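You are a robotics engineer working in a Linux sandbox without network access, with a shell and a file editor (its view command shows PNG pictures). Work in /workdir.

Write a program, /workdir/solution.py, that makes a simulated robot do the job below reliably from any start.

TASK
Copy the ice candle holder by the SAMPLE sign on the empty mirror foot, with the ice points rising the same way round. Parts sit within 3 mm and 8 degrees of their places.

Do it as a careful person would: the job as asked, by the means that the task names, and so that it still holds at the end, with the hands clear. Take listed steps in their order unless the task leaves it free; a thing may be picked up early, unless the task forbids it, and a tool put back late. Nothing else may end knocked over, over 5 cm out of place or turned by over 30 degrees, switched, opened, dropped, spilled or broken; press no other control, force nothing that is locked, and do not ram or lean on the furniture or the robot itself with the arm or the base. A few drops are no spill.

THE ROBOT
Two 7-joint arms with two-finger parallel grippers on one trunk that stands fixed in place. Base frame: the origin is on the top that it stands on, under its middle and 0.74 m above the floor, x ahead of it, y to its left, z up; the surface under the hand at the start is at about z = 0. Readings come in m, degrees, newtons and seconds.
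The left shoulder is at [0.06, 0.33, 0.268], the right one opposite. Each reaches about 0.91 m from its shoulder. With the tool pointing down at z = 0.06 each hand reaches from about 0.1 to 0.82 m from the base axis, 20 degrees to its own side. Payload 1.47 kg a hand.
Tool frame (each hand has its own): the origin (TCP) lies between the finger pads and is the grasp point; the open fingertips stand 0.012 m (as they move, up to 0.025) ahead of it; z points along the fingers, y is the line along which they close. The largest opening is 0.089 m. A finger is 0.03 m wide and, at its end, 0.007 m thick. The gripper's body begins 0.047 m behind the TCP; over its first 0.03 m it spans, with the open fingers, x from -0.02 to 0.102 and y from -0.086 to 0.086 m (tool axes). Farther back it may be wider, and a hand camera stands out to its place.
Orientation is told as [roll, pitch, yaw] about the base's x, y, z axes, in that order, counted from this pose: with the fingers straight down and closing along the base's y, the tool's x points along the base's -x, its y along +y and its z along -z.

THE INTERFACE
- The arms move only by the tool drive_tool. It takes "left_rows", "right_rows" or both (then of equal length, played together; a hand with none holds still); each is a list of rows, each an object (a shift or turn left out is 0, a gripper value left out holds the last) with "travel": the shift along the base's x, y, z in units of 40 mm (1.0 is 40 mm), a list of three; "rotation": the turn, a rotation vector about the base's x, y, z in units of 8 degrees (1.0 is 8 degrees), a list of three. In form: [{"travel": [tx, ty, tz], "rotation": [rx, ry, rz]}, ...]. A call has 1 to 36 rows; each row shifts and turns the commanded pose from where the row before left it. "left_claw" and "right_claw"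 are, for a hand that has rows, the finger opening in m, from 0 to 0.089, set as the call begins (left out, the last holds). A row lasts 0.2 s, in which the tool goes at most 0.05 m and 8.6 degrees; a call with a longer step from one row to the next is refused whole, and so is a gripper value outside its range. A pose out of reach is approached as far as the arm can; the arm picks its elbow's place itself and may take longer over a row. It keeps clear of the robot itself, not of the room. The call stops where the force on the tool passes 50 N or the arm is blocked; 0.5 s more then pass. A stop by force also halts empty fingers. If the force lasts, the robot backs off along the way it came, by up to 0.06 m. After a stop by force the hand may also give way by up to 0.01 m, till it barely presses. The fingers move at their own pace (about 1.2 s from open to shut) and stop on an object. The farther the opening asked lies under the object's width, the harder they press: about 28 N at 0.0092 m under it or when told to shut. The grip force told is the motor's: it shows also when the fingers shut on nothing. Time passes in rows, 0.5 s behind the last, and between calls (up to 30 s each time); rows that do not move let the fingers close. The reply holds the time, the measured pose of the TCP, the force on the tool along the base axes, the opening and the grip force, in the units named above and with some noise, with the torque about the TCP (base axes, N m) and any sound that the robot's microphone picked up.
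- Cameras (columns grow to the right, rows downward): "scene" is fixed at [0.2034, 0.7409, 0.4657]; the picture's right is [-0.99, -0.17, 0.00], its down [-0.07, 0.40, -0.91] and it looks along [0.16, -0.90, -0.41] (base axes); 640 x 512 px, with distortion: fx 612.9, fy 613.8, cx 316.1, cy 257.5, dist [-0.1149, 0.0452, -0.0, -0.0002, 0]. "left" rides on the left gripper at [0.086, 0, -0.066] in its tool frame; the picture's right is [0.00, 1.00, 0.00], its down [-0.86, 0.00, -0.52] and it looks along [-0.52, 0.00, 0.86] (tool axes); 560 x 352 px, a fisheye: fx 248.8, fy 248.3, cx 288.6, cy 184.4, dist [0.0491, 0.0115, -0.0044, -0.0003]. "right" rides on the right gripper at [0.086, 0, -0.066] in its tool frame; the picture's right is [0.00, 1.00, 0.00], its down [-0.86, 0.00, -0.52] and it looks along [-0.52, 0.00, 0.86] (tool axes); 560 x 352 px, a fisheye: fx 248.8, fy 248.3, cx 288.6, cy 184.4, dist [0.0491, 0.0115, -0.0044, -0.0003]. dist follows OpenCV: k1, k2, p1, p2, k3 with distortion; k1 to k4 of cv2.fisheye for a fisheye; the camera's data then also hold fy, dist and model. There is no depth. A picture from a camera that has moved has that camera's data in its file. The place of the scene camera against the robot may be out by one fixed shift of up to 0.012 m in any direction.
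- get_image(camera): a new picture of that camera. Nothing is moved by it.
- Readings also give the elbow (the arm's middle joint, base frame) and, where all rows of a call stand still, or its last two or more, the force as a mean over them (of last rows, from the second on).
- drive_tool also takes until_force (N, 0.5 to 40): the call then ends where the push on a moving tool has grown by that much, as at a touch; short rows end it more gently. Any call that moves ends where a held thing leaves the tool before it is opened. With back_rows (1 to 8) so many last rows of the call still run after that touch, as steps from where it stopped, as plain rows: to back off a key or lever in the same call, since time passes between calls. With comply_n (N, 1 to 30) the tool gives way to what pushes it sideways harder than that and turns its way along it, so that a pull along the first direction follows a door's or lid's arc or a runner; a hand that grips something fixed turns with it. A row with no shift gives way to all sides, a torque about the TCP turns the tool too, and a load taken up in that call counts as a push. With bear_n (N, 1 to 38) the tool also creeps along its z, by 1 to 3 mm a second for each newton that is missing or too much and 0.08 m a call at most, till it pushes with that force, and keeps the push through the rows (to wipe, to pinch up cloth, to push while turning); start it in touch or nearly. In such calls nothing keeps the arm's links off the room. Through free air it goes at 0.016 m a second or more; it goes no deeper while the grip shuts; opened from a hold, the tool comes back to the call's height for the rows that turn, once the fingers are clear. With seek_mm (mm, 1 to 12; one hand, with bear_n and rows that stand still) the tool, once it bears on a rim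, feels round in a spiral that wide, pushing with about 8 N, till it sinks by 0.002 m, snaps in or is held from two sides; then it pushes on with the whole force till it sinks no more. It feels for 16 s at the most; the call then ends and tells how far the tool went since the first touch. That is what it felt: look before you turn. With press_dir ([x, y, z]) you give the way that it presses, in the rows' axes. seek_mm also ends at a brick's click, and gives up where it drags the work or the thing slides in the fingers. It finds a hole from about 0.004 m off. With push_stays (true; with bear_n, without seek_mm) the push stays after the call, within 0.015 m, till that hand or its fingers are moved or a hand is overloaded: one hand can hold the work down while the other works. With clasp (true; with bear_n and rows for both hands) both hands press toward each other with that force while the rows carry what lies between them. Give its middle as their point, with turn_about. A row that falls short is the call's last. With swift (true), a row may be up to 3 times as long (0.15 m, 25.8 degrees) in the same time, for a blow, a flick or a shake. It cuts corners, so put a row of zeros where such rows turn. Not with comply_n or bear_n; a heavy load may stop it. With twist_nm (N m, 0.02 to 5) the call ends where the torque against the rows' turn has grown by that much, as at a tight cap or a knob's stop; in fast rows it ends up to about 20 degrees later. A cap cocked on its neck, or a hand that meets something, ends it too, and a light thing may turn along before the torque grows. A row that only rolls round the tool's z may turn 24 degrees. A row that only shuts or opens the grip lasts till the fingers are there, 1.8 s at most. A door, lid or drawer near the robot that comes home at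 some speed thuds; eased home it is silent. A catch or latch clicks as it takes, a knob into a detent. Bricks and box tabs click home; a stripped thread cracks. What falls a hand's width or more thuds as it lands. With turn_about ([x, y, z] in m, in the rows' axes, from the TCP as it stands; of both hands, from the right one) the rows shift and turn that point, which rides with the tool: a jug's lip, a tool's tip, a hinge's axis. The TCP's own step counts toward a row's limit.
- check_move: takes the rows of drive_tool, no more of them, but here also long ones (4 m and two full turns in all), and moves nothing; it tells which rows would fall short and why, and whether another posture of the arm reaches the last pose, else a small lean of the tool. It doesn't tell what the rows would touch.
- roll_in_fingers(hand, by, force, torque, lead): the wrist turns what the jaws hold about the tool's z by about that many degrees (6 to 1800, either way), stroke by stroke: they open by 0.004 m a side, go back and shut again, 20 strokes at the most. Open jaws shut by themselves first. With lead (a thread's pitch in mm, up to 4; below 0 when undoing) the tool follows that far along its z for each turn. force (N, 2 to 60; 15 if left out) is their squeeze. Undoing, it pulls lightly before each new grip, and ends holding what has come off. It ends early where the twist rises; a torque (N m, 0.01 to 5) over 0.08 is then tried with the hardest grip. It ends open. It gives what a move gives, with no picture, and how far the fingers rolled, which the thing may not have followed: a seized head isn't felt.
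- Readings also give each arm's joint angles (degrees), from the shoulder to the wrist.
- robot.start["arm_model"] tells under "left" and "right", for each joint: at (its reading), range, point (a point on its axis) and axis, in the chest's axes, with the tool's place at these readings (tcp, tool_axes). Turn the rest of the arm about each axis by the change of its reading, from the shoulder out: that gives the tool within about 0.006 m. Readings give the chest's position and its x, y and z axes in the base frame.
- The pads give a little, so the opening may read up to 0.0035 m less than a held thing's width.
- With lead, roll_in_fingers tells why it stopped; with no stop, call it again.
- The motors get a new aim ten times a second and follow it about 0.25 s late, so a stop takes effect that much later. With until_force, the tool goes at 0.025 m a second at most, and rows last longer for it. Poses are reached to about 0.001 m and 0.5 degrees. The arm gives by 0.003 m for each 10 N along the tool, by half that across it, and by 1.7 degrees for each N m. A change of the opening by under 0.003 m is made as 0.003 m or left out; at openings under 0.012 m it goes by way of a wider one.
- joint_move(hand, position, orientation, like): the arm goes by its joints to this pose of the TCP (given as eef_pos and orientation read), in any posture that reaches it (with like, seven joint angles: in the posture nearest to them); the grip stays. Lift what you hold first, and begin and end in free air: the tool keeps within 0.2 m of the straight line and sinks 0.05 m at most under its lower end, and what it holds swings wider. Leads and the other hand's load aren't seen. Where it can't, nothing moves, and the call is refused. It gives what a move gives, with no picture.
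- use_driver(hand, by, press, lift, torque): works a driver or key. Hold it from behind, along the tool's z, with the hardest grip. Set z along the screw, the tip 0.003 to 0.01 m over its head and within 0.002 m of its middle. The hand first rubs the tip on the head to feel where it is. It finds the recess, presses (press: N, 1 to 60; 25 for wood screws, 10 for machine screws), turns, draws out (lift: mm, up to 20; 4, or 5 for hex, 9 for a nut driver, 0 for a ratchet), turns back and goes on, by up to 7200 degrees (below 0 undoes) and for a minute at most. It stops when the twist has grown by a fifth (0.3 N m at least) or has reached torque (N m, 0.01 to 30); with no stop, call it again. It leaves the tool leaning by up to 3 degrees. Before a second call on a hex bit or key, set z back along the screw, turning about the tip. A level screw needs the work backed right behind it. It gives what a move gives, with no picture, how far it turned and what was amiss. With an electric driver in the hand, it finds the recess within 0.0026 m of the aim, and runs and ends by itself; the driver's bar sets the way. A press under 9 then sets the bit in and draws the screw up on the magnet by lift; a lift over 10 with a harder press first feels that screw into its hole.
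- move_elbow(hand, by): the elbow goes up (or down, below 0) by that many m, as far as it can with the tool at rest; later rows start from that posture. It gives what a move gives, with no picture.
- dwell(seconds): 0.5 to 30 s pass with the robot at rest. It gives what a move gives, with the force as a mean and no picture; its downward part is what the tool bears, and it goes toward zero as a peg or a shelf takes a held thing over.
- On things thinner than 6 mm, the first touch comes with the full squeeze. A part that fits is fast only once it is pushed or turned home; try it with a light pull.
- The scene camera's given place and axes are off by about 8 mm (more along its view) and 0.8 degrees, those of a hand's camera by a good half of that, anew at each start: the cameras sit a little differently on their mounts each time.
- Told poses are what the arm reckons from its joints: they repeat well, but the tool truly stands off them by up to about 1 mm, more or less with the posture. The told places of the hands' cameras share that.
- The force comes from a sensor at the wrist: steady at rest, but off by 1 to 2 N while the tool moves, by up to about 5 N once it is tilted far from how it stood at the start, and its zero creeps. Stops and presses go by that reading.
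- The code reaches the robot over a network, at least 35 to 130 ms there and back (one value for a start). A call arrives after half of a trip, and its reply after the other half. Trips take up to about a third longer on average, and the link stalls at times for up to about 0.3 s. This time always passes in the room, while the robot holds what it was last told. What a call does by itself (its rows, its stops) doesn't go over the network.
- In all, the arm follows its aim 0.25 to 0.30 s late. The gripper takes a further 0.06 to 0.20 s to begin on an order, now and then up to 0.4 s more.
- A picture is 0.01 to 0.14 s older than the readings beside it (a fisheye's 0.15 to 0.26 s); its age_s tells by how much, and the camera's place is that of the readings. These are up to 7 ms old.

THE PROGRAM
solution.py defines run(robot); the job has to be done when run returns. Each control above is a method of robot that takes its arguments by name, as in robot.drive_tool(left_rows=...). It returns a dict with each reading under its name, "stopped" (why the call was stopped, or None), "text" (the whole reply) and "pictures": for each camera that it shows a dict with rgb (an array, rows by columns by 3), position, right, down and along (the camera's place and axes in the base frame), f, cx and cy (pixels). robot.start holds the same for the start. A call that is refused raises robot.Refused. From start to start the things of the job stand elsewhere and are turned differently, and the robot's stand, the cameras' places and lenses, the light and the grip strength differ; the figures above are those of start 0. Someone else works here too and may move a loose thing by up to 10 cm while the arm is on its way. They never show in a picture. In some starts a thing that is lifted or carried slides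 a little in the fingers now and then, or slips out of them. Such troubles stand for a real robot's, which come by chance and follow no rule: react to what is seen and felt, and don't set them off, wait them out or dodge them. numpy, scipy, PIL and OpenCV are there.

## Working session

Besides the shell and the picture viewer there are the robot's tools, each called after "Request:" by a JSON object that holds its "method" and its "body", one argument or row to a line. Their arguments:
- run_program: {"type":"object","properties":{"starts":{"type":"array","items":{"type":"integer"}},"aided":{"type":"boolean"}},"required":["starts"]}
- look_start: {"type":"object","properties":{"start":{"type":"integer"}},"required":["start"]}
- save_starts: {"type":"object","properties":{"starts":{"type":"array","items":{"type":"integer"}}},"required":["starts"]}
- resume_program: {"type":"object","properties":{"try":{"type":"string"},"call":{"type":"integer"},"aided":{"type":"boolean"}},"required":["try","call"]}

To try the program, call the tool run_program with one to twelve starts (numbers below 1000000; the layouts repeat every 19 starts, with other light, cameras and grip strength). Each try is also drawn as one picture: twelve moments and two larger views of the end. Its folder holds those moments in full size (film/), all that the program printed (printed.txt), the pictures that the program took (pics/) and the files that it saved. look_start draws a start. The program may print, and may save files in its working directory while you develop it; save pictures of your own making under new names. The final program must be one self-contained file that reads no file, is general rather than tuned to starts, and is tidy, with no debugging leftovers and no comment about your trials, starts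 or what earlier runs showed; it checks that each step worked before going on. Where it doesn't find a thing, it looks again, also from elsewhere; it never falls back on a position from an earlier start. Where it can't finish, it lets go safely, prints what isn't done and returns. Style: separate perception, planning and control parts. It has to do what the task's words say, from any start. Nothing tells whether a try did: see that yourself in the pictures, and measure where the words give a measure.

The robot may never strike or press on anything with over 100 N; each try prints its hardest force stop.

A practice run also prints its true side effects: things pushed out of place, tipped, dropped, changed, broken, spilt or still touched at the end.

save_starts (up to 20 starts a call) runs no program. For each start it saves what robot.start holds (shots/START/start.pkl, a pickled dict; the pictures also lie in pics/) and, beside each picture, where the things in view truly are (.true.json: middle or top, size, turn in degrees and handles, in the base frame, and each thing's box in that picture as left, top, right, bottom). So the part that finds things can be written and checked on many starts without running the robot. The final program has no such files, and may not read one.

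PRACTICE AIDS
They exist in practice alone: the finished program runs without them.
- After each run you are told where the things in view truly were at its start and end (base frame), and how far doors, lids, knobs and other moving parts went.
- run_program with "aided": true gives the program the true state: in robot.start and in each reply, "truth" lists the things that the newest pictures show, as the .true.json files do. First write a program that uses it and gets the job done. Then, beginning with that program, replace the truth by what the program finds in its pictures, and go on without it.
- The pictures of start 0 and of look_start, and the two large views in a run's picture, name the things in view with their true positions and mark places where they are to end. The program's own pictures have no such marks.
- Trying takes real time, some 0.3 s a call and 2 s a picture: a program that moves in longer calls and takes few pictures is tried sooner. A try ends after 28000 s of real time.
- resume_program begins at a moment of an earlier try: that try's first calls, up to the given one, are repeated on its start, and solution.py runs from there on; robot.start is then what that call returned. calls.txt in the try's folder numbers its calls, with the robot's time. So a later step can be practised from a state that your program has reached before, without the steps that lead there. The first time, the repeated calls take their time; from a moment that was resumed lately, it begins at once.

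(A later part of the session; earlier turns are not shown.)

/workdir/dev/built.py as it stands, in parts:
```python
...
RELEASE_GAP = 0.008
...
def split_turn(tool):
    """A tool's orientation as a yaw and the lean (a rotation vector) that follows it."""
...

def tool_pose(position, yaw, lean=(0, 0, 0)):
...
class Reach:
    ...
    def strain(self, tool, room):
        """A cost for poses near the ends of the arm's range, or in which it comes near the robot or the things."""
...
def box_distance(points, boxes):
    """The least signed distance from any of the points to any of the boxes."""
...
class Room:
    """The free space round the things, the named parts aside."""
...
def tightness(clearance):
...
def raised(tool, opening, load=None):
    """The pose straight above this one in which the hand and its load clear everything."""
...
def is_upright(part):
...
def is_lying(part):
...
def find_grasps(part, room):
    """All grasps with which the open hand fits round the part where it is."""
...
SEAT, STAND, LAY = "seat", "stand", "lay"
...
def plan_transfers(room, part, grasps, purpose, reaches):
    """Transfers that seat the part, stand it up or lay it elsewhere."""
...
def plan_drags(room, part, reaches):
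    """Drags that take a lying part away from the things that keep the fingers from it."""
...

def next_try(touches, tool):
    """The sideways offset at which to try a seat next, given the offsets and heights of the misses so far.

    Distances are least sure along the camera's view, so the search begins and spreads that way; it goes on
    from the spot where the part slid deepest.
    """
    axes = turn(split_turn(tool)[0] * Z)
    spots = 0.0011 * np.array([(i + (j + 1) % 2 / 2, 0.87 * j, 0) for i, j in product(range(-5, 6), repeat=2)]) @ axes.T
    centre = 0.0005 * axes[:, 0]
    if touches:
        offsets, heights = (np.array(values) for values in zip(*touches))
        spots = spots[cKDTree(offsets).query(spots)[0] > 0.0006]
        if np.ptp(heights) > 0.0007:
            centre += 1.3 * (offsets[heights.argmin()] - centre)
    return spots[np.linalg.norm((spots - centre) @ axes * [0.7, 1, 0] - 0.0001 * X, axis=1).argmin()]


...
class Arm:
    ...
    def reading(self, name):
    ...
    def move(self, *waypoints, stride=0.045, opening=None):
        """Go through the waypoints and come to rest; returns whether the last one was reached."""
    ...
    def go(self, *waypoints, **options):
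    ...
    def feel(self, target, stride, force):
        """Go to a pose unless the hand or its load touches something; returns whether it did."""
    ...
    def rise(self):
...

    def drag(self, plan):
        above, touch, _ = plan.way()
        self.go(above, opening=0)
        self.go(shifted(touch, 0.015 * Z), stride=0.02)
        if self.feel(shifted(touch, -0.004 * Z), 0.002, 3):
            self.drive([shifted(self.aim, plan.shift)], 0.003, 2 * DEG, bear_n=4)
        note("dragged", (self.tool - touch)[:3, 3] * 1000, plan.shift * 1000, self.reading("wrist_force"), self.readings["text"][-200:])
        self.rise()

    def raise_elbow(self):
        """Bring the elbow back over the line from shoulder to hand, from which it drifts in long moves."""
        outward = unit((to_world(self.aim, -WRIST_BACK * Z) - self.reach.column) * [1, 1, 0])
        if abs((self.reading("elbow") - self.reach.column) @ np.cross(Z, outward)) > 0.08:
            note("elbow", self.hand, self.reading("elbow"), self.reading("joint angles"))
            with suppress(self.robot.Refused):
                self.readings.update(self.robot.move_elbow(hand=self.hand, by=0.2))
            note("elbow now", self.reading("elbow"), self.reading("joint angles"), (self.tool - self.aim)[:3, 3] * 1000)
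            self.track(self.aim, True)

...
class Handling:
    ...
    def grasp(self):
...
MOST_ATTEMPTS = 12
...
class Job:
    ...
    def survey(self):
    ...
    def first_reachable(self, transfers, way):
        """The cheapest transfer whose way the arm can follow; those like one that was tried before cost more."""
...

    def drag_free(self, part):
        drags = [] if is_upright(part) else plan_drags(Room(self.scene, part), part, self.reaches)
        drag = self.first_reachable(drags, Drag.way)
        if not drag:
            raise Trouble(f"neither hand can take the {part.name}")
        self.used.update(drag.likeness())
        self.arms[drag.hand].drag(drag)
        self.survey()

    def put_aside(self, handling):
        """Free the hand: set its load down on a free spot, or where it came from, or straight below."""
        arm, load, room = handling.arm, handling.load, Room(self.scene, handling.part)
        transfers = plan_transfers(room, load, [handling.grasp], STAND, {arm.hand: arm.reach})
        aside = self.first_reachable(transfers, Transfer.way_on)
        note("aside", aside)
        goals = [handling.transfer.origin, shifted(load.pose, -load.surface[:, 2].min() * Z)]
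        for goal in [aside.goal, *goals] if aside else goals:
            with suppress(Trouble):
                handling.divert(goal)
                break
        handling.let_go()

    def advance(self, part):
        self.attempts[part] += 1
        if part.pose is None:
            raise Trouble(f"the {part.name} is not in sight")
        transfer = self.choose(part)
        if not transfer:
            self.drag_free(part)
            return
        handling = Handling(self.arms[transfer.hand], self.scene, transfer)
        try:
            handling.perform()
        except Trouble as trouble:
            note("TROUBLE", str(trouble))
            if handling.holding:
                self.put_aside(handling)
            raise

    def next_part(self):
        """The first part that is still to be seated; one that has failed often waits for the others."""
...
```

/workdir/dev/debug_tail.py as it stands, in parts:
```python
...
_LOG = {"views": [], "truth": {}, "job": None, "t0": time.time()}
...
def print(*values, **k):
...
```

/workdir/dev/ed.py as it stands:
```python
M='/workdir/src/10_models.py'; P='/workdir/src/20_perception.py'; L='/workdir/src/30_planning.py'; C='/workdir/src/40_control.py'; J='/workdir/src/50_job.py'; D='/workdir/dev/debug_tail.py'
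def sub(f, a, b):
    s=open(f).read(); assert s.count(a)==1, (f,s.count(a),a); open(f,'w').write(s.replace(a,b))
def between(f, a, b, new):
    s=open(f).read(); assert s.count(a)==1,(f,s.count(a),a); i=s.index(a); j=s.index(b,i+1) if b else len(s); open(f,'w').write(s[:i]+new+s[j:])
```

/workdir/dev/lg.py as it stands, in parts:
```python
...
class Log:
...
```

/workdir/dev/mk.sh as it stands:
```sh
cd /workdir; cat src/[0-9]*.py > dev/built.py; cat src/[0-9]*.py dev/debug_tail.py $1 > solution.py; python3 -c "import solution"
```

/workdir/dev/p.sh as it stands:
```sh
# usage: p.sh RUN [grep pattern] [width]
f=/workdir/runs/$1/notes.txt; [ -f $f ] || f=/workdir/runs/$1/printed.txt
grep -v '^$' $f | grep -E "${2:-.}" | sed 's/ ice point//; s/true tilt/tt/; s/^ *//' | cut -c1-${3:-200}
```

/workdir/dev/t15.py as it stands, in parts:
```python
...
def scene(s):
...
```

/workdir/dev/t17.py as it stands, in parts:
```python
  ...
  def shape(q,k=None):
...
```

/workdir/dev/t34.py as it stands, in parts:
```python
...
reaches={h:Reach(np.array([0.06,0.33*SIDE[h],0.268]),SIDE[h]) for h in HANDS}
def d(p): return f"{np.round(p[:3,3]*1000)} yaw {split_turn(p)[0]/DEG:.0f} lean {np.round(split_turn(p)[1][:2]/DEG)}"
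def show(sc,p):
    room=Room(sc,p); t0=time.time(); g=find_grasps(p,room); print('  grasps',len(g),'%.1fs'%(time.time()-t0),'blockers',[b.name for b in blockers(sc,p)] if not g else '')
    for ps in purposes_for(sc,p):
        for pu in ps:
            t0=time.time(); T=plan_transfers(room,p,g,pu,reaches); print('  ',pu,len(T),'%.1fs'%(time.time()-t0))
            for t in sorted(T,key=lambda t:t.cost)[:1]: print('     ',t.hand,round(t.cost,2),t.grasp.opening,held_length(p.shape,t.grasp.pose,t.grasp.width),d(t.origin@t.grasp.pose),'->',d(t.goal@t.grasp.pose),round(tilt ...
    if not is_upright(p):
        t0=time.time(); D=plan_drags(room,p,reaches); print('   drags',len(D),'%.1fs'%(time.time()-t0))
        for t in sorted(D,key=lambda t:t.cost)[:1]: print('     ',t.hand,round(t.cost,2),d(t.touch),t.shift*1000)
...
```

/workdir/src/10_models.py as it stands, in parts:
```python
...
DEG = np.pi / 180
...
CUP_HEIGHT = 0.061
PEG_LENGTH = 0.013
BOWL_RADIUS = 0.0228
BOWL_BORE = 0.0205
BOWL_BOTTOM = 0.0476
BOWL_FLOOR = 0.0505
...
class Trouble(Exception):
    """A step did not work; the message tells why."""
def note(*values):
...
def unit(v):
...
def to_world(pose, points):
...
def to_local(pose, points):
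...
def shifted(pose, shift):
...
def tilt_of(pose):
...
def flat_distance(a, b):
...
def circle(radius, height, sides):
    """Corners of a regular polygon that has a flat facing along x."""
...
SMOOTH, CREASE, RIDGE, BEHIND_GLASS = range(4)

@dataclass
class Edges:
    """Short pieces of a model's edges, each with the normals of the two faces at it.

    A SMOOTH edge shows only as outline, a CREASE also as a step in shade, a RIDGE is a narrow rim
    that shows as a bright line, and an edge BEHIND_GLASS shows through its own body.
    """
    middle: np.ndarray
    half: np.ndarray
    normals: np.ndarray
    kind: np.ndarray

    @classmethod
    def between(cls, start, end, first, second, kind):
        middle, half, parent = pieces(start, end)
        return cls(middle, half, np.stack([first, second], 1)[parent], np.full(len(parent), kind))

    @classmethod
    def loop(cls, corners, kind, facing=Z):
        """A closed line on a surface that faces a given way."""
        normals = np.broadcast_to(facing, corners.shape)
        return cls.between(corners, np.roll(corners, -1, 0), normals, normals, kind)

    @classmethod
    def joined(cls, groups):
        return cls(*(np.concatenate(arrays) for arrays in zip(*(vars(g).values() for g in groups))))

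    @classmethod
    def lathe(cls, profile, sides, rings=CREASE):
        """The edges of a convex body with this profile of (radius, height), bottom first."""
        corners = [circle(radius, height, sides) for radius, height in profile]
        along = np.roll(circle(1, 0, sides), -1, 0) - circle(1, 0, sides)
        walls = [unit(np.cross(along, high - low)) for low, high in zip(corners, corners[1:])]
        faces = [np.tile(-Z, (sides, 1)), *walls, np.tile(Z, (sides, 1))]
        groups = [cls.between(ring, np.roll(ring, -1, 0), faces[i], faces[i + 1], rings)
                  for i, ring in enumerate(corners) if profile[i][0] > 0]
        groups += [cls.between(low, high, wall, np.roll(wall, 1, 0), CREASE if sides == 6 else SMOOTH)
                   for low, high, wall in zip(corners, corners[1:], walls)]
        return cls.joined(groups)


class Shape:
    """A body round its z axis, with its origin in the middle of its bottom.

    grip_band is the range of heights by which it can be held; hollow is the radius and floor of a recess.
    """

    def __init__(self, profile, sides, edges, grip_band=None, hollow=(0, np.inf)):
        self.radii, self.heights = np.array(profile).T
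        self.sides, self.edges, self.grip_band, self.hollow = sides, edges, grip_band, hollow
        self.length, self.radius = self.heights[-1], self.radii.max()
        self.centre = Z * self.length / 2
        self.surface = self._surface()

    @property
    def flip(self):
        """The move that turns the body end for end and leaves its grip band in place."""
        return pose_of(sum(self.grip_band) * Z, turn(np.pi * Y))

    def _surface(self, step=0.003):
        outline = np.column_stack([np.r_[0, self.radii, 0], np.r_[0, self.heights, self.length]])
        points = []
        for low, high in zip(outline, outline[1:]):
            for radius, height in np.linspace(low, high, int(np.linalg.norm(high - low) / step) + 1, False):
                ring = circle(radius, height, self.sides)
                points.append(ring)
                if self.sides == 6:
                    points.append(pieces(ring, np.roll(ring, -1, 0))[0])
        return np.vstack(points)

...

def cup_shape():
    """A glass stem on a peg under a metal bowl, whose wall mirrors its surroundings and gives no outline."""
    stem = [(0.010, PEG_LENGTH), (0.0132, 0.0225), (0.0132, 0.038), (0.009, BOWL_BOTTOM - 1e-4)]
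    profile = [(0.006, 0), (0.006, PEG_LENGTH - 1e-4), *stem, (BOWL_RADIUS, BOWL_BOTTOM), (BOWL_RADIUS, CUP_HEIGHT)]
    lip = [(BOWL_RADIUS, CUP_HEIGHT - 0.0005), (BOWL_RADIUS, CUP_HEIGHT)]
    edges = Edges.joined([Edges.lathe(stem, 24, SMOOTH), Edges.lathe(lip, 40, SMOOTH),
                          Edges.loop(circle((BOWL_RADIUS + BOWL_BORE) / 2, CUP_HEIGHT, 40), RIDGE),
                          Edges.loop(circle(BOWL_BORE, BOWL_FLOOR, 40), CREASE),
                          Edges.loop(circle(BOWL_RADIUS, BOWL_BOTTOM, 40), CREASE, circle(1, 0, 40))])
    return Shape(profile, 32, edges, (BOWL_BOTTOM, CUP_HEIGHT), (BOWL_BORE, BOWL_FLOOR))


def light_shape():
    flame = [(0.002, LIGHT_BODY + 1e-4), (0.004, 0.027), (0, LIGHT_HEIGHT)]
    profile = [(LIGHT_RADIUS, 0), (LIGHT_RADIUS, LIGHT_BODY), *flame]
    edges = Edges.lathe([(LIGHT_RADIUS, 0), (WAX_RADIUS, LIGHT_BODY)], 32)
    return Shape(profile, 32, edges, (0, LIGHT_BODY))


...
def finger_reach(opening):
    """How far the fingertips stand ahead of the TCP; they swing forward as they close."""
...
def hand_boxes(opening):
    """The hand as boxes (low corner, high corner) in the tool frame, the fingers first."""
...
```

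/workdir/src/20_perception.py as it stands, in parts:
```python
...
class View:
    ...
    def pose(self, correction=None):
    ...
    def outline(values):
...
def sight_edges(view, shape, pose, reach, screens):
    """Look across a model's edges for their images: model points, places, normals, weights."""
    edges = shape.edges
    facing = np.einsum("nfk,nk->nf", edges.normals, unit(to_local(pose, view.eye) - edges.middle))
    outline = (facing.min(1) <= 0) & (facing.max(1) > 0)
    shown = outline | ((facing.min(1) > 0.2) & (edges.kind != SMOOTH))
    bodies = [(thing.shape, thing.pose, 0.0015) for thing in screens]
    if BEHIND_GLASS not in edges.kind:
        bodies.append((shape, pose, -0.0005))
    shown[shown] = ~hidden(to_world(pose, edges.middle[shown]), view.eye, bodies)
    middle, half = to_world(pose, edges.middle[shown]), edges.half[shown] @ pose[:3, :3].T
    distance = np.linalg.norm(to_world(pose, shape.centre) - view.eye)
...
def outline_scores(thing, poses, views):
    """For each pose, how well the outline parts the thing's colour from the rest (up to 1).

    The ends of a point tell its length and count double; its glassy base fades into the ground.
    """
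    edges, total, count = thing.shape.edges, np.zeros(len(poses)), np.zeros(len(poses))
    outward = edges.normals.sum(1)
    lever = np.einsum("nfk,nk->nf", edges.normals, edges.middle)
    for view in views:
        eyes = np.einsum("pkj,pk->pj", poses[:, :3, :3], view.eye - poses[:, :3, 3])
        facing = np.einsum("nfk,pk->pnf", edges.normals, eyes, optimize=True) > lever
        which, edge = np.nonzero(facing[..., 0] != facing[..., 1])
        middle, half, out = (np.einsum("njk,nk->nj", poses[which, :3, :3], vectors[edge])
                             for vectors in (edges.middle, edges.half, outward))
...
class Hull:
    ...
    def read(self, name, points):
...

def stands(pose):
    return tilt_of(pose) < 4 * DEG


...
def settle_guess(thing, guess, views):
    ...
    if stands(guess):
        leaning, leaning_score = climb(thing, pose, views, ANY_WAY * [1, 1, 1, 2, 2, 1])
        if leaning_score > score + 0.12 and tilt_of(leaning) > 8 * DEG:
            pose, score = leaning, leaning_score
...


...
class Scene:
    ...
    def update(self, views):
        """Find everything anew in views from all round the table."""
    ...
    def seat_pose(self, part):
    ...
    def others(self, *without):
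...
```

View /workdir/v/a.png

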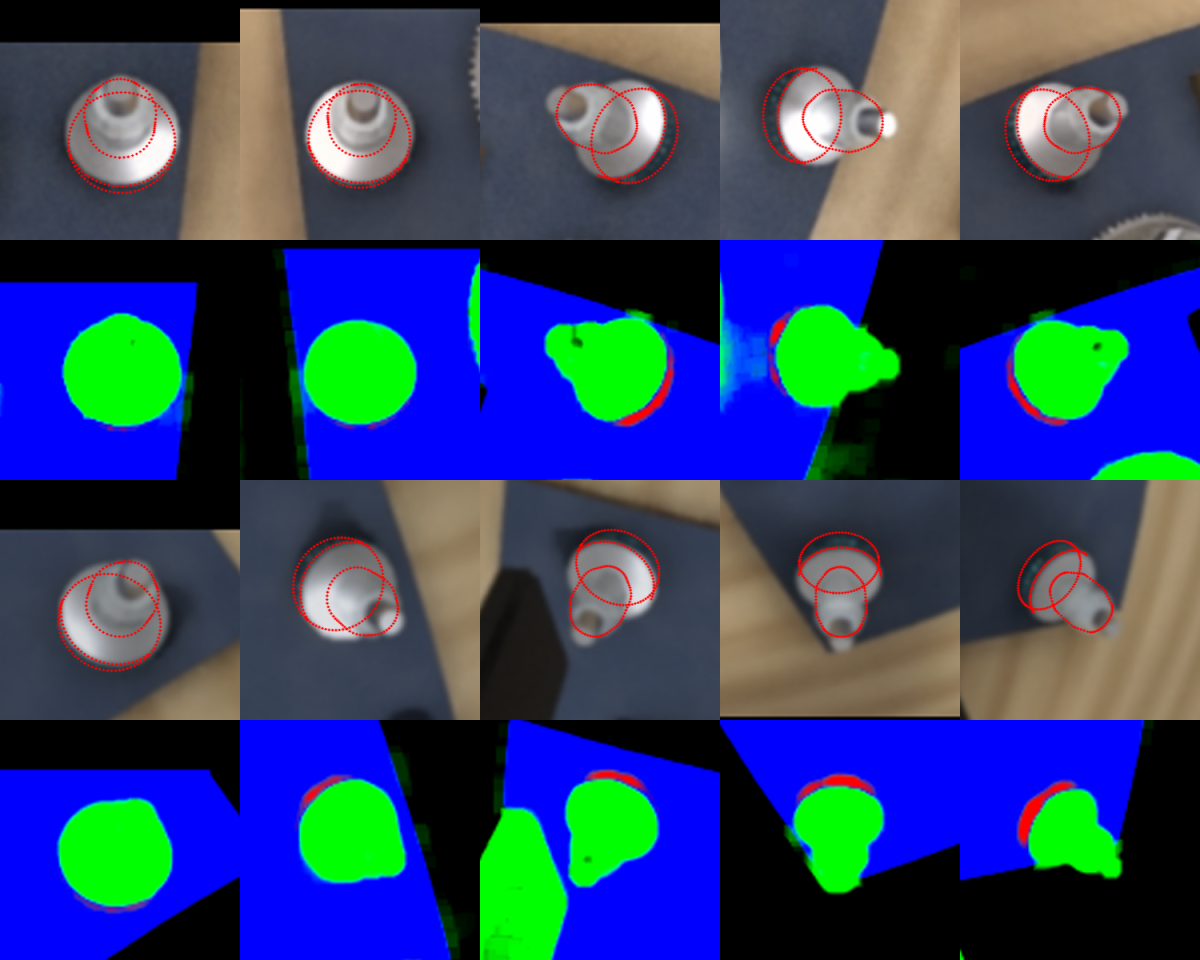

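```bash
cd /workdir/dev && export OMP_NUM_THREADS=1 && cat > /tmp/e2.py <<'E'
from ed import *
sub(M,'''    grip_band is the range of heights by which it can be held; hollow is the radius and floor of a recess.
    """

    def __init__(self, profile, sides, edges, grip_band=None, hollow=(0, np.inf)):
        self.radii, self.heights = np.array(profile).T
        self.sides, self.edges, self.grip_band, self.hollow = sides, edges, grip_band, hollow
''','''    grip_band is the range of heights by which it can be held, hollow is the radius and floor of a recess, and
    underside holds the edges that show when it is upside down, if those differ.
    """

    def __init__(self, profile, sides, edges, grip_band=None, hollow=(0, np.inf), underside=None):
        self.radii, self.heights = np.array(profile).T
        self.sides, self.grip_band, self.hollow = sides, grip_band, hollow
        self.edges, self.underside = edges, underside or edges
''')
sub(M,'''    def _surface(self, step=0.003):''','''    def edges_in(self, pose):
        return self.edges if tilt_of(pose) < 125 * DEG else self.underside

    def _surface(self, step=0.003):''')
between(M,"def cup_shape():","def light_shape",'''def cup_shape():
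    """A glass stem on a peg under a metal bowl, of which only the side that faces up gives an outline."""
    peg = [(0.006, 0), (0.006, PEG_LENGTH - 1e-4)]
    stem = [(0.010, PEG_LENGTH), (0.0132, 0.0225), (0.0132, 0.038), (0.009, BOWL_BOTTOM - 1e-4)]
    bowl = [(BOWL_RADIUS, BOWL_BOTTOM), (BOWL_RADIUS, BOWL_BOTTOM + 0.0005),
            (BOWL_RADIUS, CUP_HEIGHT - 0.0005), (BOWL_RADIUS, CUP_HEIGHT)]
    edges = Edges.joined([Edges.lathe(stem, 24, SMOOTH), Edges.lathe(bowl[2:], 40, SMOOTH),
                          Edges.loop(circle((BOWL_RADIUS + BOWL_BORE) / 2, CUP_HEIGHT, 40), RIDGE),
                          Edges.loop(circle(BOWL_BORE, BOWL_FLOOR, 40), CREASE),
                          Edges.loop(circle(BOWL_RADIUS, BOWL_BOTTOM, 40), CREASE, circle(1, 0, 40))])
    underside = Edges.joined([Edges.lathe(peg, 12, SMOOTH), Edges.lathe(stem, 24, SMOOTH),
                              Edges.lathe(bowl[:2], 40, SMOOTH)])
    return Shape([*peg, *stem, *bowl[::3]], 32, edges, (BOWL_BOTTOM, CUP_HEIGHT), (BOWL_BORE, BOWL_FLOOR), underside)


''')
sub(P,"    edges = shape.edges\n","    edges = shape.edges_in(pose)\n")
sub(P,"edges, total, count = thing.shape.edges, ","edges, total, count = thing.shape.edges_in(poses[0]), ")
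sub(P,'''def stands(pose):
    return tilt_of(pose) < 4 * DEG
''','''def stands(pose, within=4 * DEG):
    """Whether a body stands on either end."""
    return abs(pose[2, 2]) > np.cos(within)
''')
sub(P,"tilt_of(leaning) > 8 * DEG","not stands(leaning, 8 * DEG)")
sub(J,"drags = [] if is_upright(part) else plan_drags(Room(self.scene, part), part, self.reaches)","drags = plan_drags(Room(self.scene, part), part, self.reaches) if is_lying(part) else []")
E
PYTHONPATH=. python3 /tmp/e2.py; cat sv.py so.py; python3 sv.py 013_start51:2 013_start54:2 013_start48:9 013_start42:2
```

```text
# survey regression: sv.py [runs...]
from lg import *
import built, os
from multiprocessing import Pool
def surveys(run):
    ends=[int(l.split()[1][1:]) for l in open((glob.glob(f'/workdir/runs/{run}/notes.txt')+[f'/workdir/runs/{run}/printed.txt'])[0]) if ' survey foot' in l]
    return [(run,e) for e in ends]
def load(run,e):
    if run.startswith('sv'):
        views,_=pickle.load(open(f'/tmp/{run}.pkl','rb')); return views,Scene(COLS),truth(int(run[2:]))
    L=Log(run); views=[]; cams={h:Camera() for h in HANDS}
    for i in range(e-13,e+1):
        r=L.R[i]; views.append(View(r['pic'],cams[r['pic']['cam']],r['tool'],r['opening']))
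    for c in cams.values(): c.learn_tints([v for v in views if v.camera is c])
    return views,(Scene(COLS) if e==13 else L.scene(e)),(L.R[e]['truth'] or (truth(int(run.split('start')[1])) if e==13 else None))
def one(job):
    out=[]; built.note=lambda *a: out.append(a)
    views,sc,T=load(*job); t=time.time(); s=f'{job} '
    try: sc.update(views)
    except Trouble as e: return s+'TROUBLE '+str(e)
    worst=0
    for p in sc.parts+[sc.foot]:
        if p.pose is None: s+=f'\n   MISSING {p.name}'; continue
        try: tr,e=terr(p,T)
        except Exception: continue
        if np.abs(e).max()>3 or abs(tilt_of(p.pose)/DEG-tr['tilt'])>6: s+=f'\n   BAD {p.name} {e} tilt {tilt_of(p.pose)/DEG:.0f} true {tr["tilt"]}'
        worst=max(worst,np.abs(e).max())
    opts=[]
    for a in out:
        if a[0]=='option':
            try: tr,e=terr(a[1],T); opts.append((a[1].name[:9],np.abs(e).max()<5 and abs(tilt_of(a[1].pose)/DEG-tr['tilt'])<15,a[2],a[3],tr['tilt'],job,a[1].pose))
            except Exception: pass
    pickle.dump(opts,open(f'/tmp/opt_{job[0]}_{job[1]}.pkl','wb'))
    return s+f' worst {worst:.1f} blocks {len(sc.blocks)} {time.time()-t:.0f}s'
if __name__=='__main__':
    jobs=[]
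    for a in sys.argv[1:]:
        a,*k=a.split(':'); js=[(a,0)] if a.startswith('sv') else surveys(a)
        jobs+=[js[int(i)] for i in k] if k else js
    with Pool(2) as p:
        for r in p.imap(one,jobs): print(r,flush=True)
import glob,pickle,numpy as np
O=sum((pickle.load(open(f,'rb')) for f in glob.glob('/tmp/opt_*.pkl')),[])
for n in sorted({o[0] for o in O}):
    best={}
    for o in O:
        if o[0]==n and o[1] and o[2]+o[3]>sum(best.get(o[5],(0,))): best[o[5]]=o[2:4]
    g=np.array(list(best.values())); b=np.array([o[2:4] for o in O if o[0]==n and not o[1]]).reshape(-1,2)
    print(n,'true',len(g),'outline %.2f-%.2f'%(g[:,0].min(),g[:,0].max()),'agree %.2f-%.2f'%(g[:,1].min(),g[:,1].max()),'sum %.2f'%g.sum(1).min(),'| false',len(b),np.round(b[np.argsort(-b.sum(1))[:3]],2).tolist())
('013_start51', 70)  worst 0.8 blocks 4 12s
('013_start54', 69)  worst 1.0 blocks 4 12s
('013_start48', 163)  worst 1.7 blocks 4 13s
('013_start42', 65) 
   MISSING candle cup worst 1.0 blocks 4 11s
```

```bash
cd /workdir/dev && export OMP_NUM_THREADS=1 && python3 sv.py 013_start48:11 013_start48:12; head -3 ../runs/013_start45/calls.txt | cut -c1-200; for a in 45:243 48:146 51:356 56:368 45:859 42:337; do s=${a%:*}; t=${a#*:}; echo $a; python3 - <<E
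import re
L=open('/workdir/runs/013_start$s/calls.txt').read().split('\n')
for l in L:
    m=re.findall(r'[\d.]+',l)
    if len(m)>1 and any(abs(float(x)-$t)<1.2 for x in m[1:3] if x!='.'): print('  ',l[:120])
E
done; sh mk.sh
```

```text
1 6.4 s drive_tool
2 7.5 s move_elbow
3 9.5 s drive_tool
45:243
   133 243.0 s drive_tool
48:146
   82 145.0 s drive_tool
   83 145.8 s drive_tool
51:356
   211 355.7 s drive_tool
   212 356.5 s drive_tool
56:368
   215 367.7 s drive_tool
   216 368.5 s drive_tool
45:859
   452 857.9 s drive_tool
   453 858.7 s drive_tool
42:337
   191 336.0 s drive_tool
   192 336.8 s drive_toolTraceback (most recent call last):
  File "/workdir/dev/sv.py", line 39, in <module>
    jobs+=[js[int(i)] for i in k] if k else js
           ~~^^^^^^^^
IndexError: list index out of range
```

```bash
cd /workdir/dev && export OMP_NUM_THREADS=1 && grep ' survey foot' ../runs/013_start48/notes.txt | tr '\n' ' '; python3 sv.py 013_start48:-2:-1
```

```text
   53 v13 survey foot 0.6924   196 v36 survey foot 0.6665   268 v50 survey foot 0.7045   344 v64 survey foot 0.6648   413 v78 survey foot 0.6724   481 v92 survey foot 0.7004   548 v106 survey foot 0.6567   618 v120 survey foot 0.6825   686 v134 survey foot 0.7112   867 v163 survey foot 0.581  1045 v193 survey foot 0.4487  1224 v222 survey foot 0.4662 ('013_start48', 193)  worst 1.3 blocks 4 11s
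('013_start48', 222)  worst 1.2 blocks 4 10s
```

Request:
{"method": "resume_program", "body": {
  "try": "013_start48",
  "call": 83,
  "aided": true
}}

```text
start 48: the program ran to its end; ended at 926 s after 444 calls; force stops 0; side effects: none; picture: runs/014_start48/film.png
truly, at the start (base frame, m): empty mirror foot middle [0.363, 0.015, 0.02], turned -90.0 degrees; stemmed candle cup middle [0.445, -0.302, 0.031], turned 148.0 degrees; purple tea light middle [0.387, -0.215, 0.028], turned -15.0 degrees; clear ice point middle [0.184, 0.217, 0.021], turned 44.0 degrees; teal ice point middle [0.171, 0.268, 0.027], turned 48.0 degrees; clear ice point middle [0.225, -0.156, 0.041], turned -130.0 degrees; teal ice point middle [0.188, 0.113, 0.039], turned -62.0 degrees; clear ice point middle [0.298, -0.23, 0.057], turned -90.0 degrees; teal ice point middle [0.298, -0.11, 0.063], turned -90.0 degrees; finished ice candle holder middle [0.453, 0.18, 0.064], turned -90.0 degrees; sample sign middle [0.338, 0.21, 0.022], turned -90.0 degrees; goblet stand middle [0.413, -0.12, 0.018], turned -90.0 degrees; left ice rack middle [0.263, 0.18, 0.016], turned -90.0 degrees; blue project board middle [0.373, 0.015, 0.004], turned -90.0 degrees; right ice rack middle [0.298, -0.17, 0.016], turned -90.0 degrees
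truly, at the end (base frame, m): empty mirror foot middle [0.363, 0.015, 0.02], turned -90.0 degrees; stemmed candle cup middle [0.363, 0.016, 0.05], turned 148.0 degrees; purple tea light middle [0.363, 0.016, 0.09], turned -28.0 degrees; clear ice point middle [0.322, 0.039, 0.04], turned 30.0 degrees; teal ice point middle [0.363, 0.064, 0.046], turned -29.0 degrees; clear ice point middle [0.404, 0.039, 0.052], turned -149.0 degrees; teal ice point middle [0.404, -0.009, 0.058], turned -90.0 degrees; clear ice point middle [0.363, -0.032, 0.064], turned -91.0 degrees; teal ice point middle [0.321, -0.009, 0.07], turned -90.0 degrees; red tape gun middle [0.162, 0.699, 0.029], turned 10.0 degrees; sample sign middle [0.338, 0.21, 0.022], turned -90.0 degrees; finished ice candle holder middle [0.453, 0.18, 0.064], turned -90.0 degrees
real 989 s, 131 pictures Setback: there is no room for the fingers at the 54 mm teal ice point. | The candle holder is built.
```

```bash
cd /workdir/dev && sh p.sh 014_start48 'TROUBLE|PRINT|dragged|plan 54|found 54|close.*54 mm|SOUND|aside|check' 330 | head -30; sh p.sh 014_start48 ' foot \[' | awk '{print $NF}' | sort -n | tr '\n' ' '
```

```text
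196 v13 found 54 mm tea at [402.6 -60.2 18.3] tilt 89.9 | err [-0.38 -0.23 0.35] tt 90
196 v13 plan 54 mm teal ['stand', 'lay'] 0 None
229 v13 dragged [49.3 6.9 -11.8] [49.6 6.5 0.00] [-0.10 -0.20 0.60] lbow: [0.182, -0.2543, 0.5291]
279 v27 found 54 mm tea at [403.4 -60.6 19.1] tilt 90.5 | err [0.37 -0.56 1.1] tt 90
279 v27 plan 54 mm teal ['stand', 'lay'] 0 None
313 v27 dragged [46.3 19.5 -15.4] [46.2 19.1 0.00] [0.00 0.30 0.30] lbow: [0.184, -0.2471, 0.5259]
363 v41 found 54 mm tea at [403.7 -60.7 18.6] tilt 90.4 | err [-0.35 -0.69 0.62] tt 90
363 v41 plan 54 mm teal ['stand', 'lay'] 0 None
397 v41 dragged [47.4 18.8 -17.5] [46.2 19.1 0.00] [0.00 -0.20 0.20] lbow: [0.1741, -0.231, 0.5248]
448 v55 found 54 mm tea at [403.9 -60.9 18.8] tilt 90.5 | err [-0.10 -0.86 0.76] tt 90
448 v55 plan 54 mm teal lay 242 left lay cost 12.37 open 0.028 len 0.017 pick [404.6 -59.8 39.4] yaw 72 lean [0.95 40.5] place [488.5 -39.1 38.7] yaw 60 lean [-0.00 40.0]
468 v56 close 0.9552 0.5326 54 mm tea at [402.9 -61.2 20.4] tilt 90.2 | err [-1.1 -1.2 2.4] tt 90 up [-0.99 0.16 -0.00]
473 v57 close 0.9108 0.5447 54 mm tea at [403.5 -60.4 18.2] tilt 89.3 | err [-0.49 -0.36 0.16] tt 90 up [-0.95 0.30 0.01]
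473 v57 TROUBLE there is no room for the fingers at the 54 mm teal
473 v57 PRINT Setback: there is no room for the fingers at the 54 mm teal.
523 v71 found 54 mm tea at [404.1 -60.8 18.7] tilt 90.3 | err [0.06 -0.81 0.65] tt 90
523 v71 plan 54 mm teal lay 168 right lay cost 13.07 open 0.028 len 0.019 pick [400.5 -72.7 39.3] yaw -108 lean [-0.77 29.7] place [500.0 -184.5 38.6] yaw -90 lean [0.00 30.0]
541 v72 close 0.9491 0.653 54 mm tea at [403.8 -60.5 20.1] tilt 89.6 | err [-0.22 -0.51 2.1] tt 90 up [-0.98 0.18 0.01]
545 v73 close 0.8768 0.5132 54 mm tea at [404.4 -61.1 18.8] tilt 88.8 | err [0.43 -1.1 0.80] tt 90 up [-0.50 0.87 0.02]
572 v77 check right 15 right hand would fall short: row 6, 7, 8, 9, 10, 11 (row 6: joint 5, 6 at its end (1 is at the shoulder); short by 0.002 m and 4.0
572 v77 check right 18 right hand would fall short: row 5 (row 5: the arm would meet the robot's body; short by 0.003 m and 22.0 degrees; another posture
572 v77 plan 54 mm teal stand 6422 right stand cost 4.08 open 0.033 len 0.019 pick [500.0 -164.5 38.8] yaw -90 lean [0.00 -30.0] place [476.0 -187.2 42.5] yaw 90 lean [0.00 60.0]
582 v78 close 0.9345 0.6273 54 mm tea at [499.3 -172.4 19.2] tilt 89.9 | err [0.34 -0.41 1.2] tt 90 up [-0.99 0.13 0.00]
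586 v79 close 0.811 0.5973 54 mm tea at [500.0 -172.7 18.5] tilt 90.0 | err [1.0 -0.68 0.46] tt 90 up [-0.50 0.86 -0.00]
862 v121 plan 54 mm teal seat 254 right seat cost 3.03 open 0.038 len 0.017 pick [471.6 -200.4 56.5] yaw -60 lean [-0.00 -15.0] place [359.6 70.4 67.0] yaw -60 lean [0.00 -15.0]
865 v122 close 0.9898 0.6578 54 mm tea at [477.5 -208.1 35.0] tilt 0.0 | err [0.53 -0.12 -0.00] tt 0 yawerr -0 up [-0.00 -0.00 1.00]
868 v123 close 0.8485 0.6765 54 mm tea at [477.7 -208.1 35.1] tilt 0.0 | err [0.69 -0.11 0.13] tt 0 yawerr 1 up [-0.00 0.00 1.00]
926 v130 PRINT The candle holder is built.
42 44 47 47 53 55 57 57 61 61 62 64 67 67 69 87 90 92 93 99 104 136 
```

```bash
cd /workdir/dev && export OMP_NUM_THREADS=1 && cat > /tmp/e3.py <<'E'
from ed import *
between(L,"@dataclass\nclass Drag:","def next_try(",'''@dataclass
class Push:
    """The shut fingers set down beside a lying part, and the shift by which they then push it."""
    part: Thing
    hand: str
    start: np.ndarray
    shift: np.ndarray
    cost: float

    def way(self):
        return [raised(self.start, 0), self.start, shifted(self.start, self.shift)]

    def likeness(self):
        return [(self.part.name, self.hand, *np.rint(self.start[:2, 1])), (self.part.name, *np.rint(unit(self.shift)))]


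def plan_pushes(room, part, reaches):
    """Pushes that take a lying part away from the things that keep the fingers from it."""
    shape, surface = part.shape, part.surface
    waist = to_world(part.pose, np.mean(shape.grip_band) * Z)
    near = room.cloud[flat_distance(room.cloud, part.centre) < 0.12]

    def cost_of(shift):
        passed = to_local(part.pose, near - np.linspace(0.1, 1, 10)[:, None, None] * shift)
        to_robot = min(flat_distance(waist + shift, column) for column in room.scene.columns)
        return (500 * shape.depth(passed, filled=True).max(initial=-0.002) + 20 * np.linalg.norm(shift)
                - 150 * min(room.tree.query(waist + shift)[0], shape.radius + 0.025) - 50 * min(to_robot, 0.25))

    shifts = np.vstack([circle(length, 0, 24) for length in (0.02, 0.035, 0.05)])
    costs, pushes = np.array([cost_of(shift) for shift in shifts]), []
    for i, quarter, depth in product(np.argsort(costs)[:30], range(4), (0.35, 0.7, 1.2)):
        height = surface[:, 2].max() - depth * shape.radius + finger_reach(0)
        start = tool_pose([*waist[:2], height], np.arctan2(shifts[i, 1], shifts[i, 0]) + quarter * np.pi / 2)
        while box_distance(to_local(start, surface), hand_boxes(0)[:4]) < 0.003:
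            start = shifted(start, -0.002 * unit(shifts[i]))
        shift = shifts[i] + 0.004 * unit(shifts[i])
        clearance = min(room.clearance(shifted(start, share * shift), 0) for share in (0, 0.5, 1))
        if clearance > 0:
            pushes += [Push(part, hand, start, shift, costs[i] + tightness(clearance) / 2 - 2 * depth
                            + 0.3 * (quarter % 2) + reach.strain(start, room)) for hand, reach in reaches.items()]
    return [push for push in pushes if np.isfinite(push.cost)]


''')
between(C,"    def drag(self, plan):","    def raise_elbow",'''    def push(self, plan):
        self.go(plan.way()[0], opening=0)
        self.go(shifted(plan.start, 0.03 * Z), stride=0.02)
        if self.feel(plan.start, 0.003, 3):
            self.move(shifted(self.aim, 0.001 * Z))
        self.feel(shifted(self.aim, plan.shift), 0.003, 5)
        note("pushed", (self.tool - plan.start)[:3, 3] * 1000, plan.shift * 1000, plan.start[:3, 3] * 1000, split_turn(plan.start)[0] / DEG, self.reading("wrist_force"))
        self.move(shifted(self.aim, -0.002 * unit(plan.shift)))
        self.rise()

''')
between(J,"    def drag_free(self, part):","    def put_aside",'''    def push_free(self, part):
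        pushes = plan_pushes(Room(self.scene, part), part, self.reaches) if is_lying(part) else []
        push = self.first_reachable(pushes, Push.way)
        if not push:
            raise Trouble(f"neither hand can take the {part.name}")
        self.used.update(push.likeness())
        self.arms[push.hand].push(push)
        self.survey()

''')
sub(J,"self.drag_free(part)","self.push_free(part)")
sub('/workdir/dev/t34.py',"plan_drags","plan_pushes"); sub('/workdir/dev/t34.py',"t.touch","t.start"); sub('/workdir/dev/t34.py',"not is_upright(p)","is_lying(p)")
E
PYTHONPATH=. python3 /tmp/e3.py; python3 t34.py 013_start56:96:6 013_start45:52:1 013_start45:165:6 013_start48:36:1 | grep -A1 -E 'start|drags' | grep -v -- --; cat > t36.py <<'E'
from t34 import *
for run in ('013_start48','013_start56'):
  L=Log(run)
  for k in range(8):
    sc=L.scene(14); p=sc.parts[k]
    for q in sc.parts:
        if q is not p and not (p is sc.cup and q is sc.light): q.pose,q.seated=sc.seat_pose(q),True
    room=Room(sc,p); T=plan_transfers(room,p,find_grasps(p,room),SEAT,reaches)
    print(run,p.name,len(T),[(t.hand,round(t.cost,1),d(t.goal@t.grasp.pose),round(1000*room.clearance(t.goal@t.grasp.pose,t.grasp.width+RELEASE_GAP),1)) for t in sorted(T,key=lambda t:t.cost)[:1]])
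E
python3 t36.py; sh mk.sh
```

```text
013_start56:96:6 candle cup [ 332.49 -149.02   24.57] [-0.   -0.94  0.35]
  grasps 14 0.9s blockers 
   drags 650 4.1s
      right -19.21 [ 356. -201.   53.] yaw 128 lean [0. 0.] [-14.61  19.04   0.  ]
013_start45:52:1 54 mm teal ice point [335.59 -99.93  18.51] [ 0.01 -1.   -0.02]
  grasps 0 0.6s blockers []
   drags 6 3.1s
      right -15.03 [323. -63.  49.] yaw -158 lean [0. 0.] [ 20.66 -49.89   0.  ]
013_start45:165:6 candle cup [308.13 -36.18  22.28] [ 0.39 -0.84  0.38]
  grasps 4 0.6s blockers 
   drags 342 3.9s
      right -18.83 [345. -68.  63.] yaw -113 lean [0. 0.] [-49.89  20.66   0.  ]
013_start48:36:1 54 mm teal ice point [402.68 -60.06  18.67] [ 0.43  0.9  -0.01]
  grasps 0 0.8s blockers []
   drags 372 3.0s
      right -19.09 [362. -70.  39.] yaw -173 lean [0. 0.] [53.54  7.05  0.  ]
013_start48 42 mm clear ice point 42 [('right', np.float64(6.0), '[322.  39.  56.] yaw -60 lean [ 0. -0.]', np.float64(2.8))]
013_start48 54 mm teal ice point 152 [('left', np.float64(5.8), '[359.  71.  67.] yaw -60 lean [  0. -15.]', np.float64(10.8))]
013_start48 66 mm clear ice point 348 [('right', np.float64(2.4), '[413.  39.  74.] yaw 180 lean [ -0. -15.]', np.float64(7.1))]
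013_start48 78 mm teal ice point 422 [('left', np.float64(2.5), '[413.  -9.  86.] yaw 180 lean [ -0. -15.]', np.float64(6.1))]
013_start48 90 mm clear ice point 648 [('right', np.float64(2.3), '[367. -41.  98.] yaw 120 lean [ -0. -15.]', np.float64(5.9))]
013_start48 102 mm teal ice point 974 [('right', np.float64(1.1), '[322.  -9. 111.] yaw -60 lean [ 0. -0.]', np.float64(7.4))]
013_start48 candle cup 0 []
013_start48 tea light 1152 [('right', np.float64(3.7), '[363.  15. 103.] yaw -120 lean [0. 0.]', np.float64(0.3))]
013_start56 42 mm clear ice point 42 [('right', np.float64(5.6), '[281.   5.  60.] yaw -58 lean [-0. -0.]', np.float64(2.8))]
013_start56 54 mm teal ice point 116 [('right', np.float64(5.5), '[317.  37.  67.] yaw -58 lean [ -0. -15.]', np.float64(10.8))]
013_start56 66 mm clear ice point 344 [('right', np.float64(3.0), '[373.   8.  74.] yaw -178 lean [  0. -15.]', np.float64(7.1))]
013_start56 78 mm teal ice point 432 [('left', np.float64(2.5), '[374. -40.  86.] yaw -178 lean [  0. -15.]', np.float64(6.1))]
013_start56 90 mm clear ice point 648 [('right', np.float64(2.3), '[329. -73.  98.] yaw 122 lean [  0. -15.]', np.float64(5.9))]
013_start56 102 mm teal ice point 974 [('right', np.float64(1.0), '[282. -43. 111.] yaw -58 lean [-0. -0.]', np.float64(7.4))]
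013_start56 candle cup 0 []
013_start56 tea light 1152 [('right', np.float64(3.8), '[323. -18. 103.] yaw -118 lean [ 0. -0.]', np.float64(0.3))]
```

```bash
cd /workdir/dev && export OMP_NUM_THREADS=1 && cat > /tmp/e4.py <<'E'
from ed import *
between(J,"    def next_part(self):","    def inspect",'''    def next_part(self):
        """The first part that is still to be seated; a point that has failed often waits for the others."""
        scene = self.scene
        waiting = [part for part in self.order if not part.seated and self.attempts[part] < MOST_ATTEMPTS
                   and (part is not scene.light or scene.cup.seated)]
        return min(waiting, key=lambda part: part.is_point and self.attempts[part] >= MOST_ATTEMPTS / 2, default=None)

''')
E
PYTHONPATH=. python3 /tmp/e4.py; cat > x4.py <<'E'


# stop once the first loose part that was not upright is seated
_next = Job.next_part
def _short_next(self):
    if "odd" not in _LOG: _LOG["odd"] = [p for p in self.order if p.pose is None or not is_upright(p)]
    return None if all(p.seated for p in _LOG["odd"]) or self.surveys > 6 else _next(self)
Job.next_part = _short_next
E
sh mk.sh dev/x4.py
```

```text
(no output)
```

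Request:
{"method": "resume_program", "body": {
  "try": "013_start45",
  "call": 453,
  "aided": true
}}

```text
start 45: the program ran to its end; ended at 1396 s after 248 calls; force stops 0; side effects: none; picture: runs/015_start45/film.png
truly, at the start (base frame, m): empty mirror foot middle [0.364, 0.022, 0.02], turned -90.0 degrees; stemmed candle cup middle [0.388, -0.271, 0.039], turned -115.0 degrees; purple tea light middle [0.478, -0.269, 0.028], turned 20.0 degrees; clear ice point middle [0.181, 0.173, 0.021], turned 47.0 degrees; teal ice point middle [0.245, 0.297, 0.035], turned 103.0 degrees; clear ice point middle [0.233, -0.167, 0.041], turned 46.0 degrees; teal ice point middle [0.25, 0.079, 0.047], turned 103.0 degrees; clear ice point middle [0.299, -0.223, 0.057], turned -90.0 degrees; teal ice point middle [0.299, -0.103, 0.063], turned -90.0 degrees; finished ice candle holder middle [0.454, 0.187, 0.064], turned -90.0 degrees; goblet stand middle [0.414, -0.113, 0.018], turned -90.0 degrees; sample sign middle [0.339, 0.217, 0.022], turned -90.0 degrees; right ice rack middle [0.299, -0.163, 0.016], turned -90.0 degrees; left ice rack middle [0.264, 0.187, 0.016], turned -90.0 degrees; blue project board middle [0.374, 0.022, 0.004], turned -90.0 degrees
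truly, at the end (base frame, m): empty mirror foot middle [0.364, 0.022, 0.02], turned -90.0 degrees; stemmed candle cup middle [0.308, -0.038, 0.024], turned -161.0 degrees; purple tea light middle [0.478, -0.269, 0.028], turned 20.0 degrees; clear ice point middle [0.322, 0.046, 0.04], turned 30.0 degrees; teal ice point middle [0.336, -0.1, 0.018], turned -147.0 degrees; clear ice point middle [0.405, 0.046, 0.052], turned 30.0 degrees; teal ice point middle [0.405, -0.002, 0.058], turned 90.0 degrees; clear ice point middle [0.299, -0.223, 0.057], turned -90.0 degrees; teal ice point middle [0.299, -0.103, 0.063], turned -90.0 degrees; red tape gun middle [0.162, 0.699, 0.029], turned 10.0 degrees; sample sign middle [0.339, 0.217, 0.022], turned -90.0 degrees; finished ice candle holder middle [0.454, 0.187, 0.064], turned -90.0 degrees
real 1197 s, 101 pictures Setback: neither hand can take the 54 mm teal ice point. | Setback: neither hand can take the 54 mm teal ice point. | Setback: neither hand can take the 54 mm teal ice point. | Setback: neither hand can take the 54 mm teal ice point. | Setback: neither hand can take the 54 mm teal ice point. | Setback: neither hand can take the 54 mm teal ice point. | Not done. Not in place: 54 mm teal ice point, 90 mm clear ice point, 102 mm teal ice point, candle cup, tea light.
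```

Request:
{"method": "resume_program", "body": {
  "try": "013_start51",
  "call": 212,
  "aided": true
}}

```text
start 51: the program ran to its end; ended at 1136 s after 435 calls; force stops 0; side effects: none; picture: runs/016_start51/film.png
truly, at the start (base frame, m): empty mirror foot middle [0.363, 0.015, 0.02], turned -90.0 degrees; stemmed candle cup middle [0.481, -0.158, 0.039], turned 121.0 degrees; purple tea light middle [0.392, -0.233, 0.028], turned 170.0 degrees; clear ice point middle [0.225, 0.137, 0.029], turned 162.0 degrees; teal ice point middle [0.177, 0.226, 0.027], turned -11.0 degrees; clear ice point middle [0.249, -0.157, 0.041], turned 141.0 degrees; teal ice point middle [0.215, 0.032, 0.047], turned -7.0 degrees; clear ice point middle [0.298, -0.23, 0.057], turned -90.0 degrees; teal ice point middle [0.298, -0.11, 0.063], turned -90.0 degrees; finished ice candle holder middle [0.453, 0.18, 0.064], turned -90.0 degrees; goblet stand middle [0.413, -0.12, 0.018], turned -90.0 degrees; right ice rack middle [0.298, -0.17, 0.016], turned -90.0 degrees; sample sign middle [0.338, 0.21, 0.022], turned -90.0 degrees; left ice rack middle [0.263, 0.18, 0.016], turned -90.0 degrees; blue project board middle [0.373, 0.015, 0.004], turned -90.0 degrees
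truly, at the end (base frame, m): empty mirror foot middle [0.363, 0.015, 0.02], turned -90.0 degrees; stemmed candle cup middle [0.242, -0.002, 0.039], turned 85.0 degrees; purple tea light middle [0.392, -0.233, 0.028], turned 170.0 degrees; clear ice point middle [0.322, 0.039, 0.04], turned 150.0 degrees; teal ice point middle [0.363, 0.063, 0.046], turned 30.0 degrees; clear ice point middle [0.405, 0.039, 0.052], turned 150.0 degrees; teal ice point middle [0.404, -0.009, 0.058], turned -30.0 degrees; clear ice point middle [0.298, -0.23, 0.057], turned -90.0 degrees; teal ice point middle [0.298, -0.11, 0.063], turned -90.0 degrees; red tape gun middle [0.162, 0.699, 0.029], turned 10.0 degrees; sample sign middle [0.338, 0.21, 0.022], turned -90.0 degrees; finished ice candle holder middle [0.453, 0.18, 0.064], turned -90.0 degrees
real 1182 s, 139 pictures Setback: the 78 mm teal ice point slipped out of the fingers. | Setback: the 78 mm teal ice point slipped out of the fingers. | Setback: the 78 mm teal ice point slipped out of the fingers. | Setback: neither hand can take the candle cup. | Setback: neither hand can take the candle cup. | Setback: neither hand can take the candle cup. | Not done. Not in place: 90 mm clear ice point, 102 mm teal ice point, candle cup, tea light.
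```

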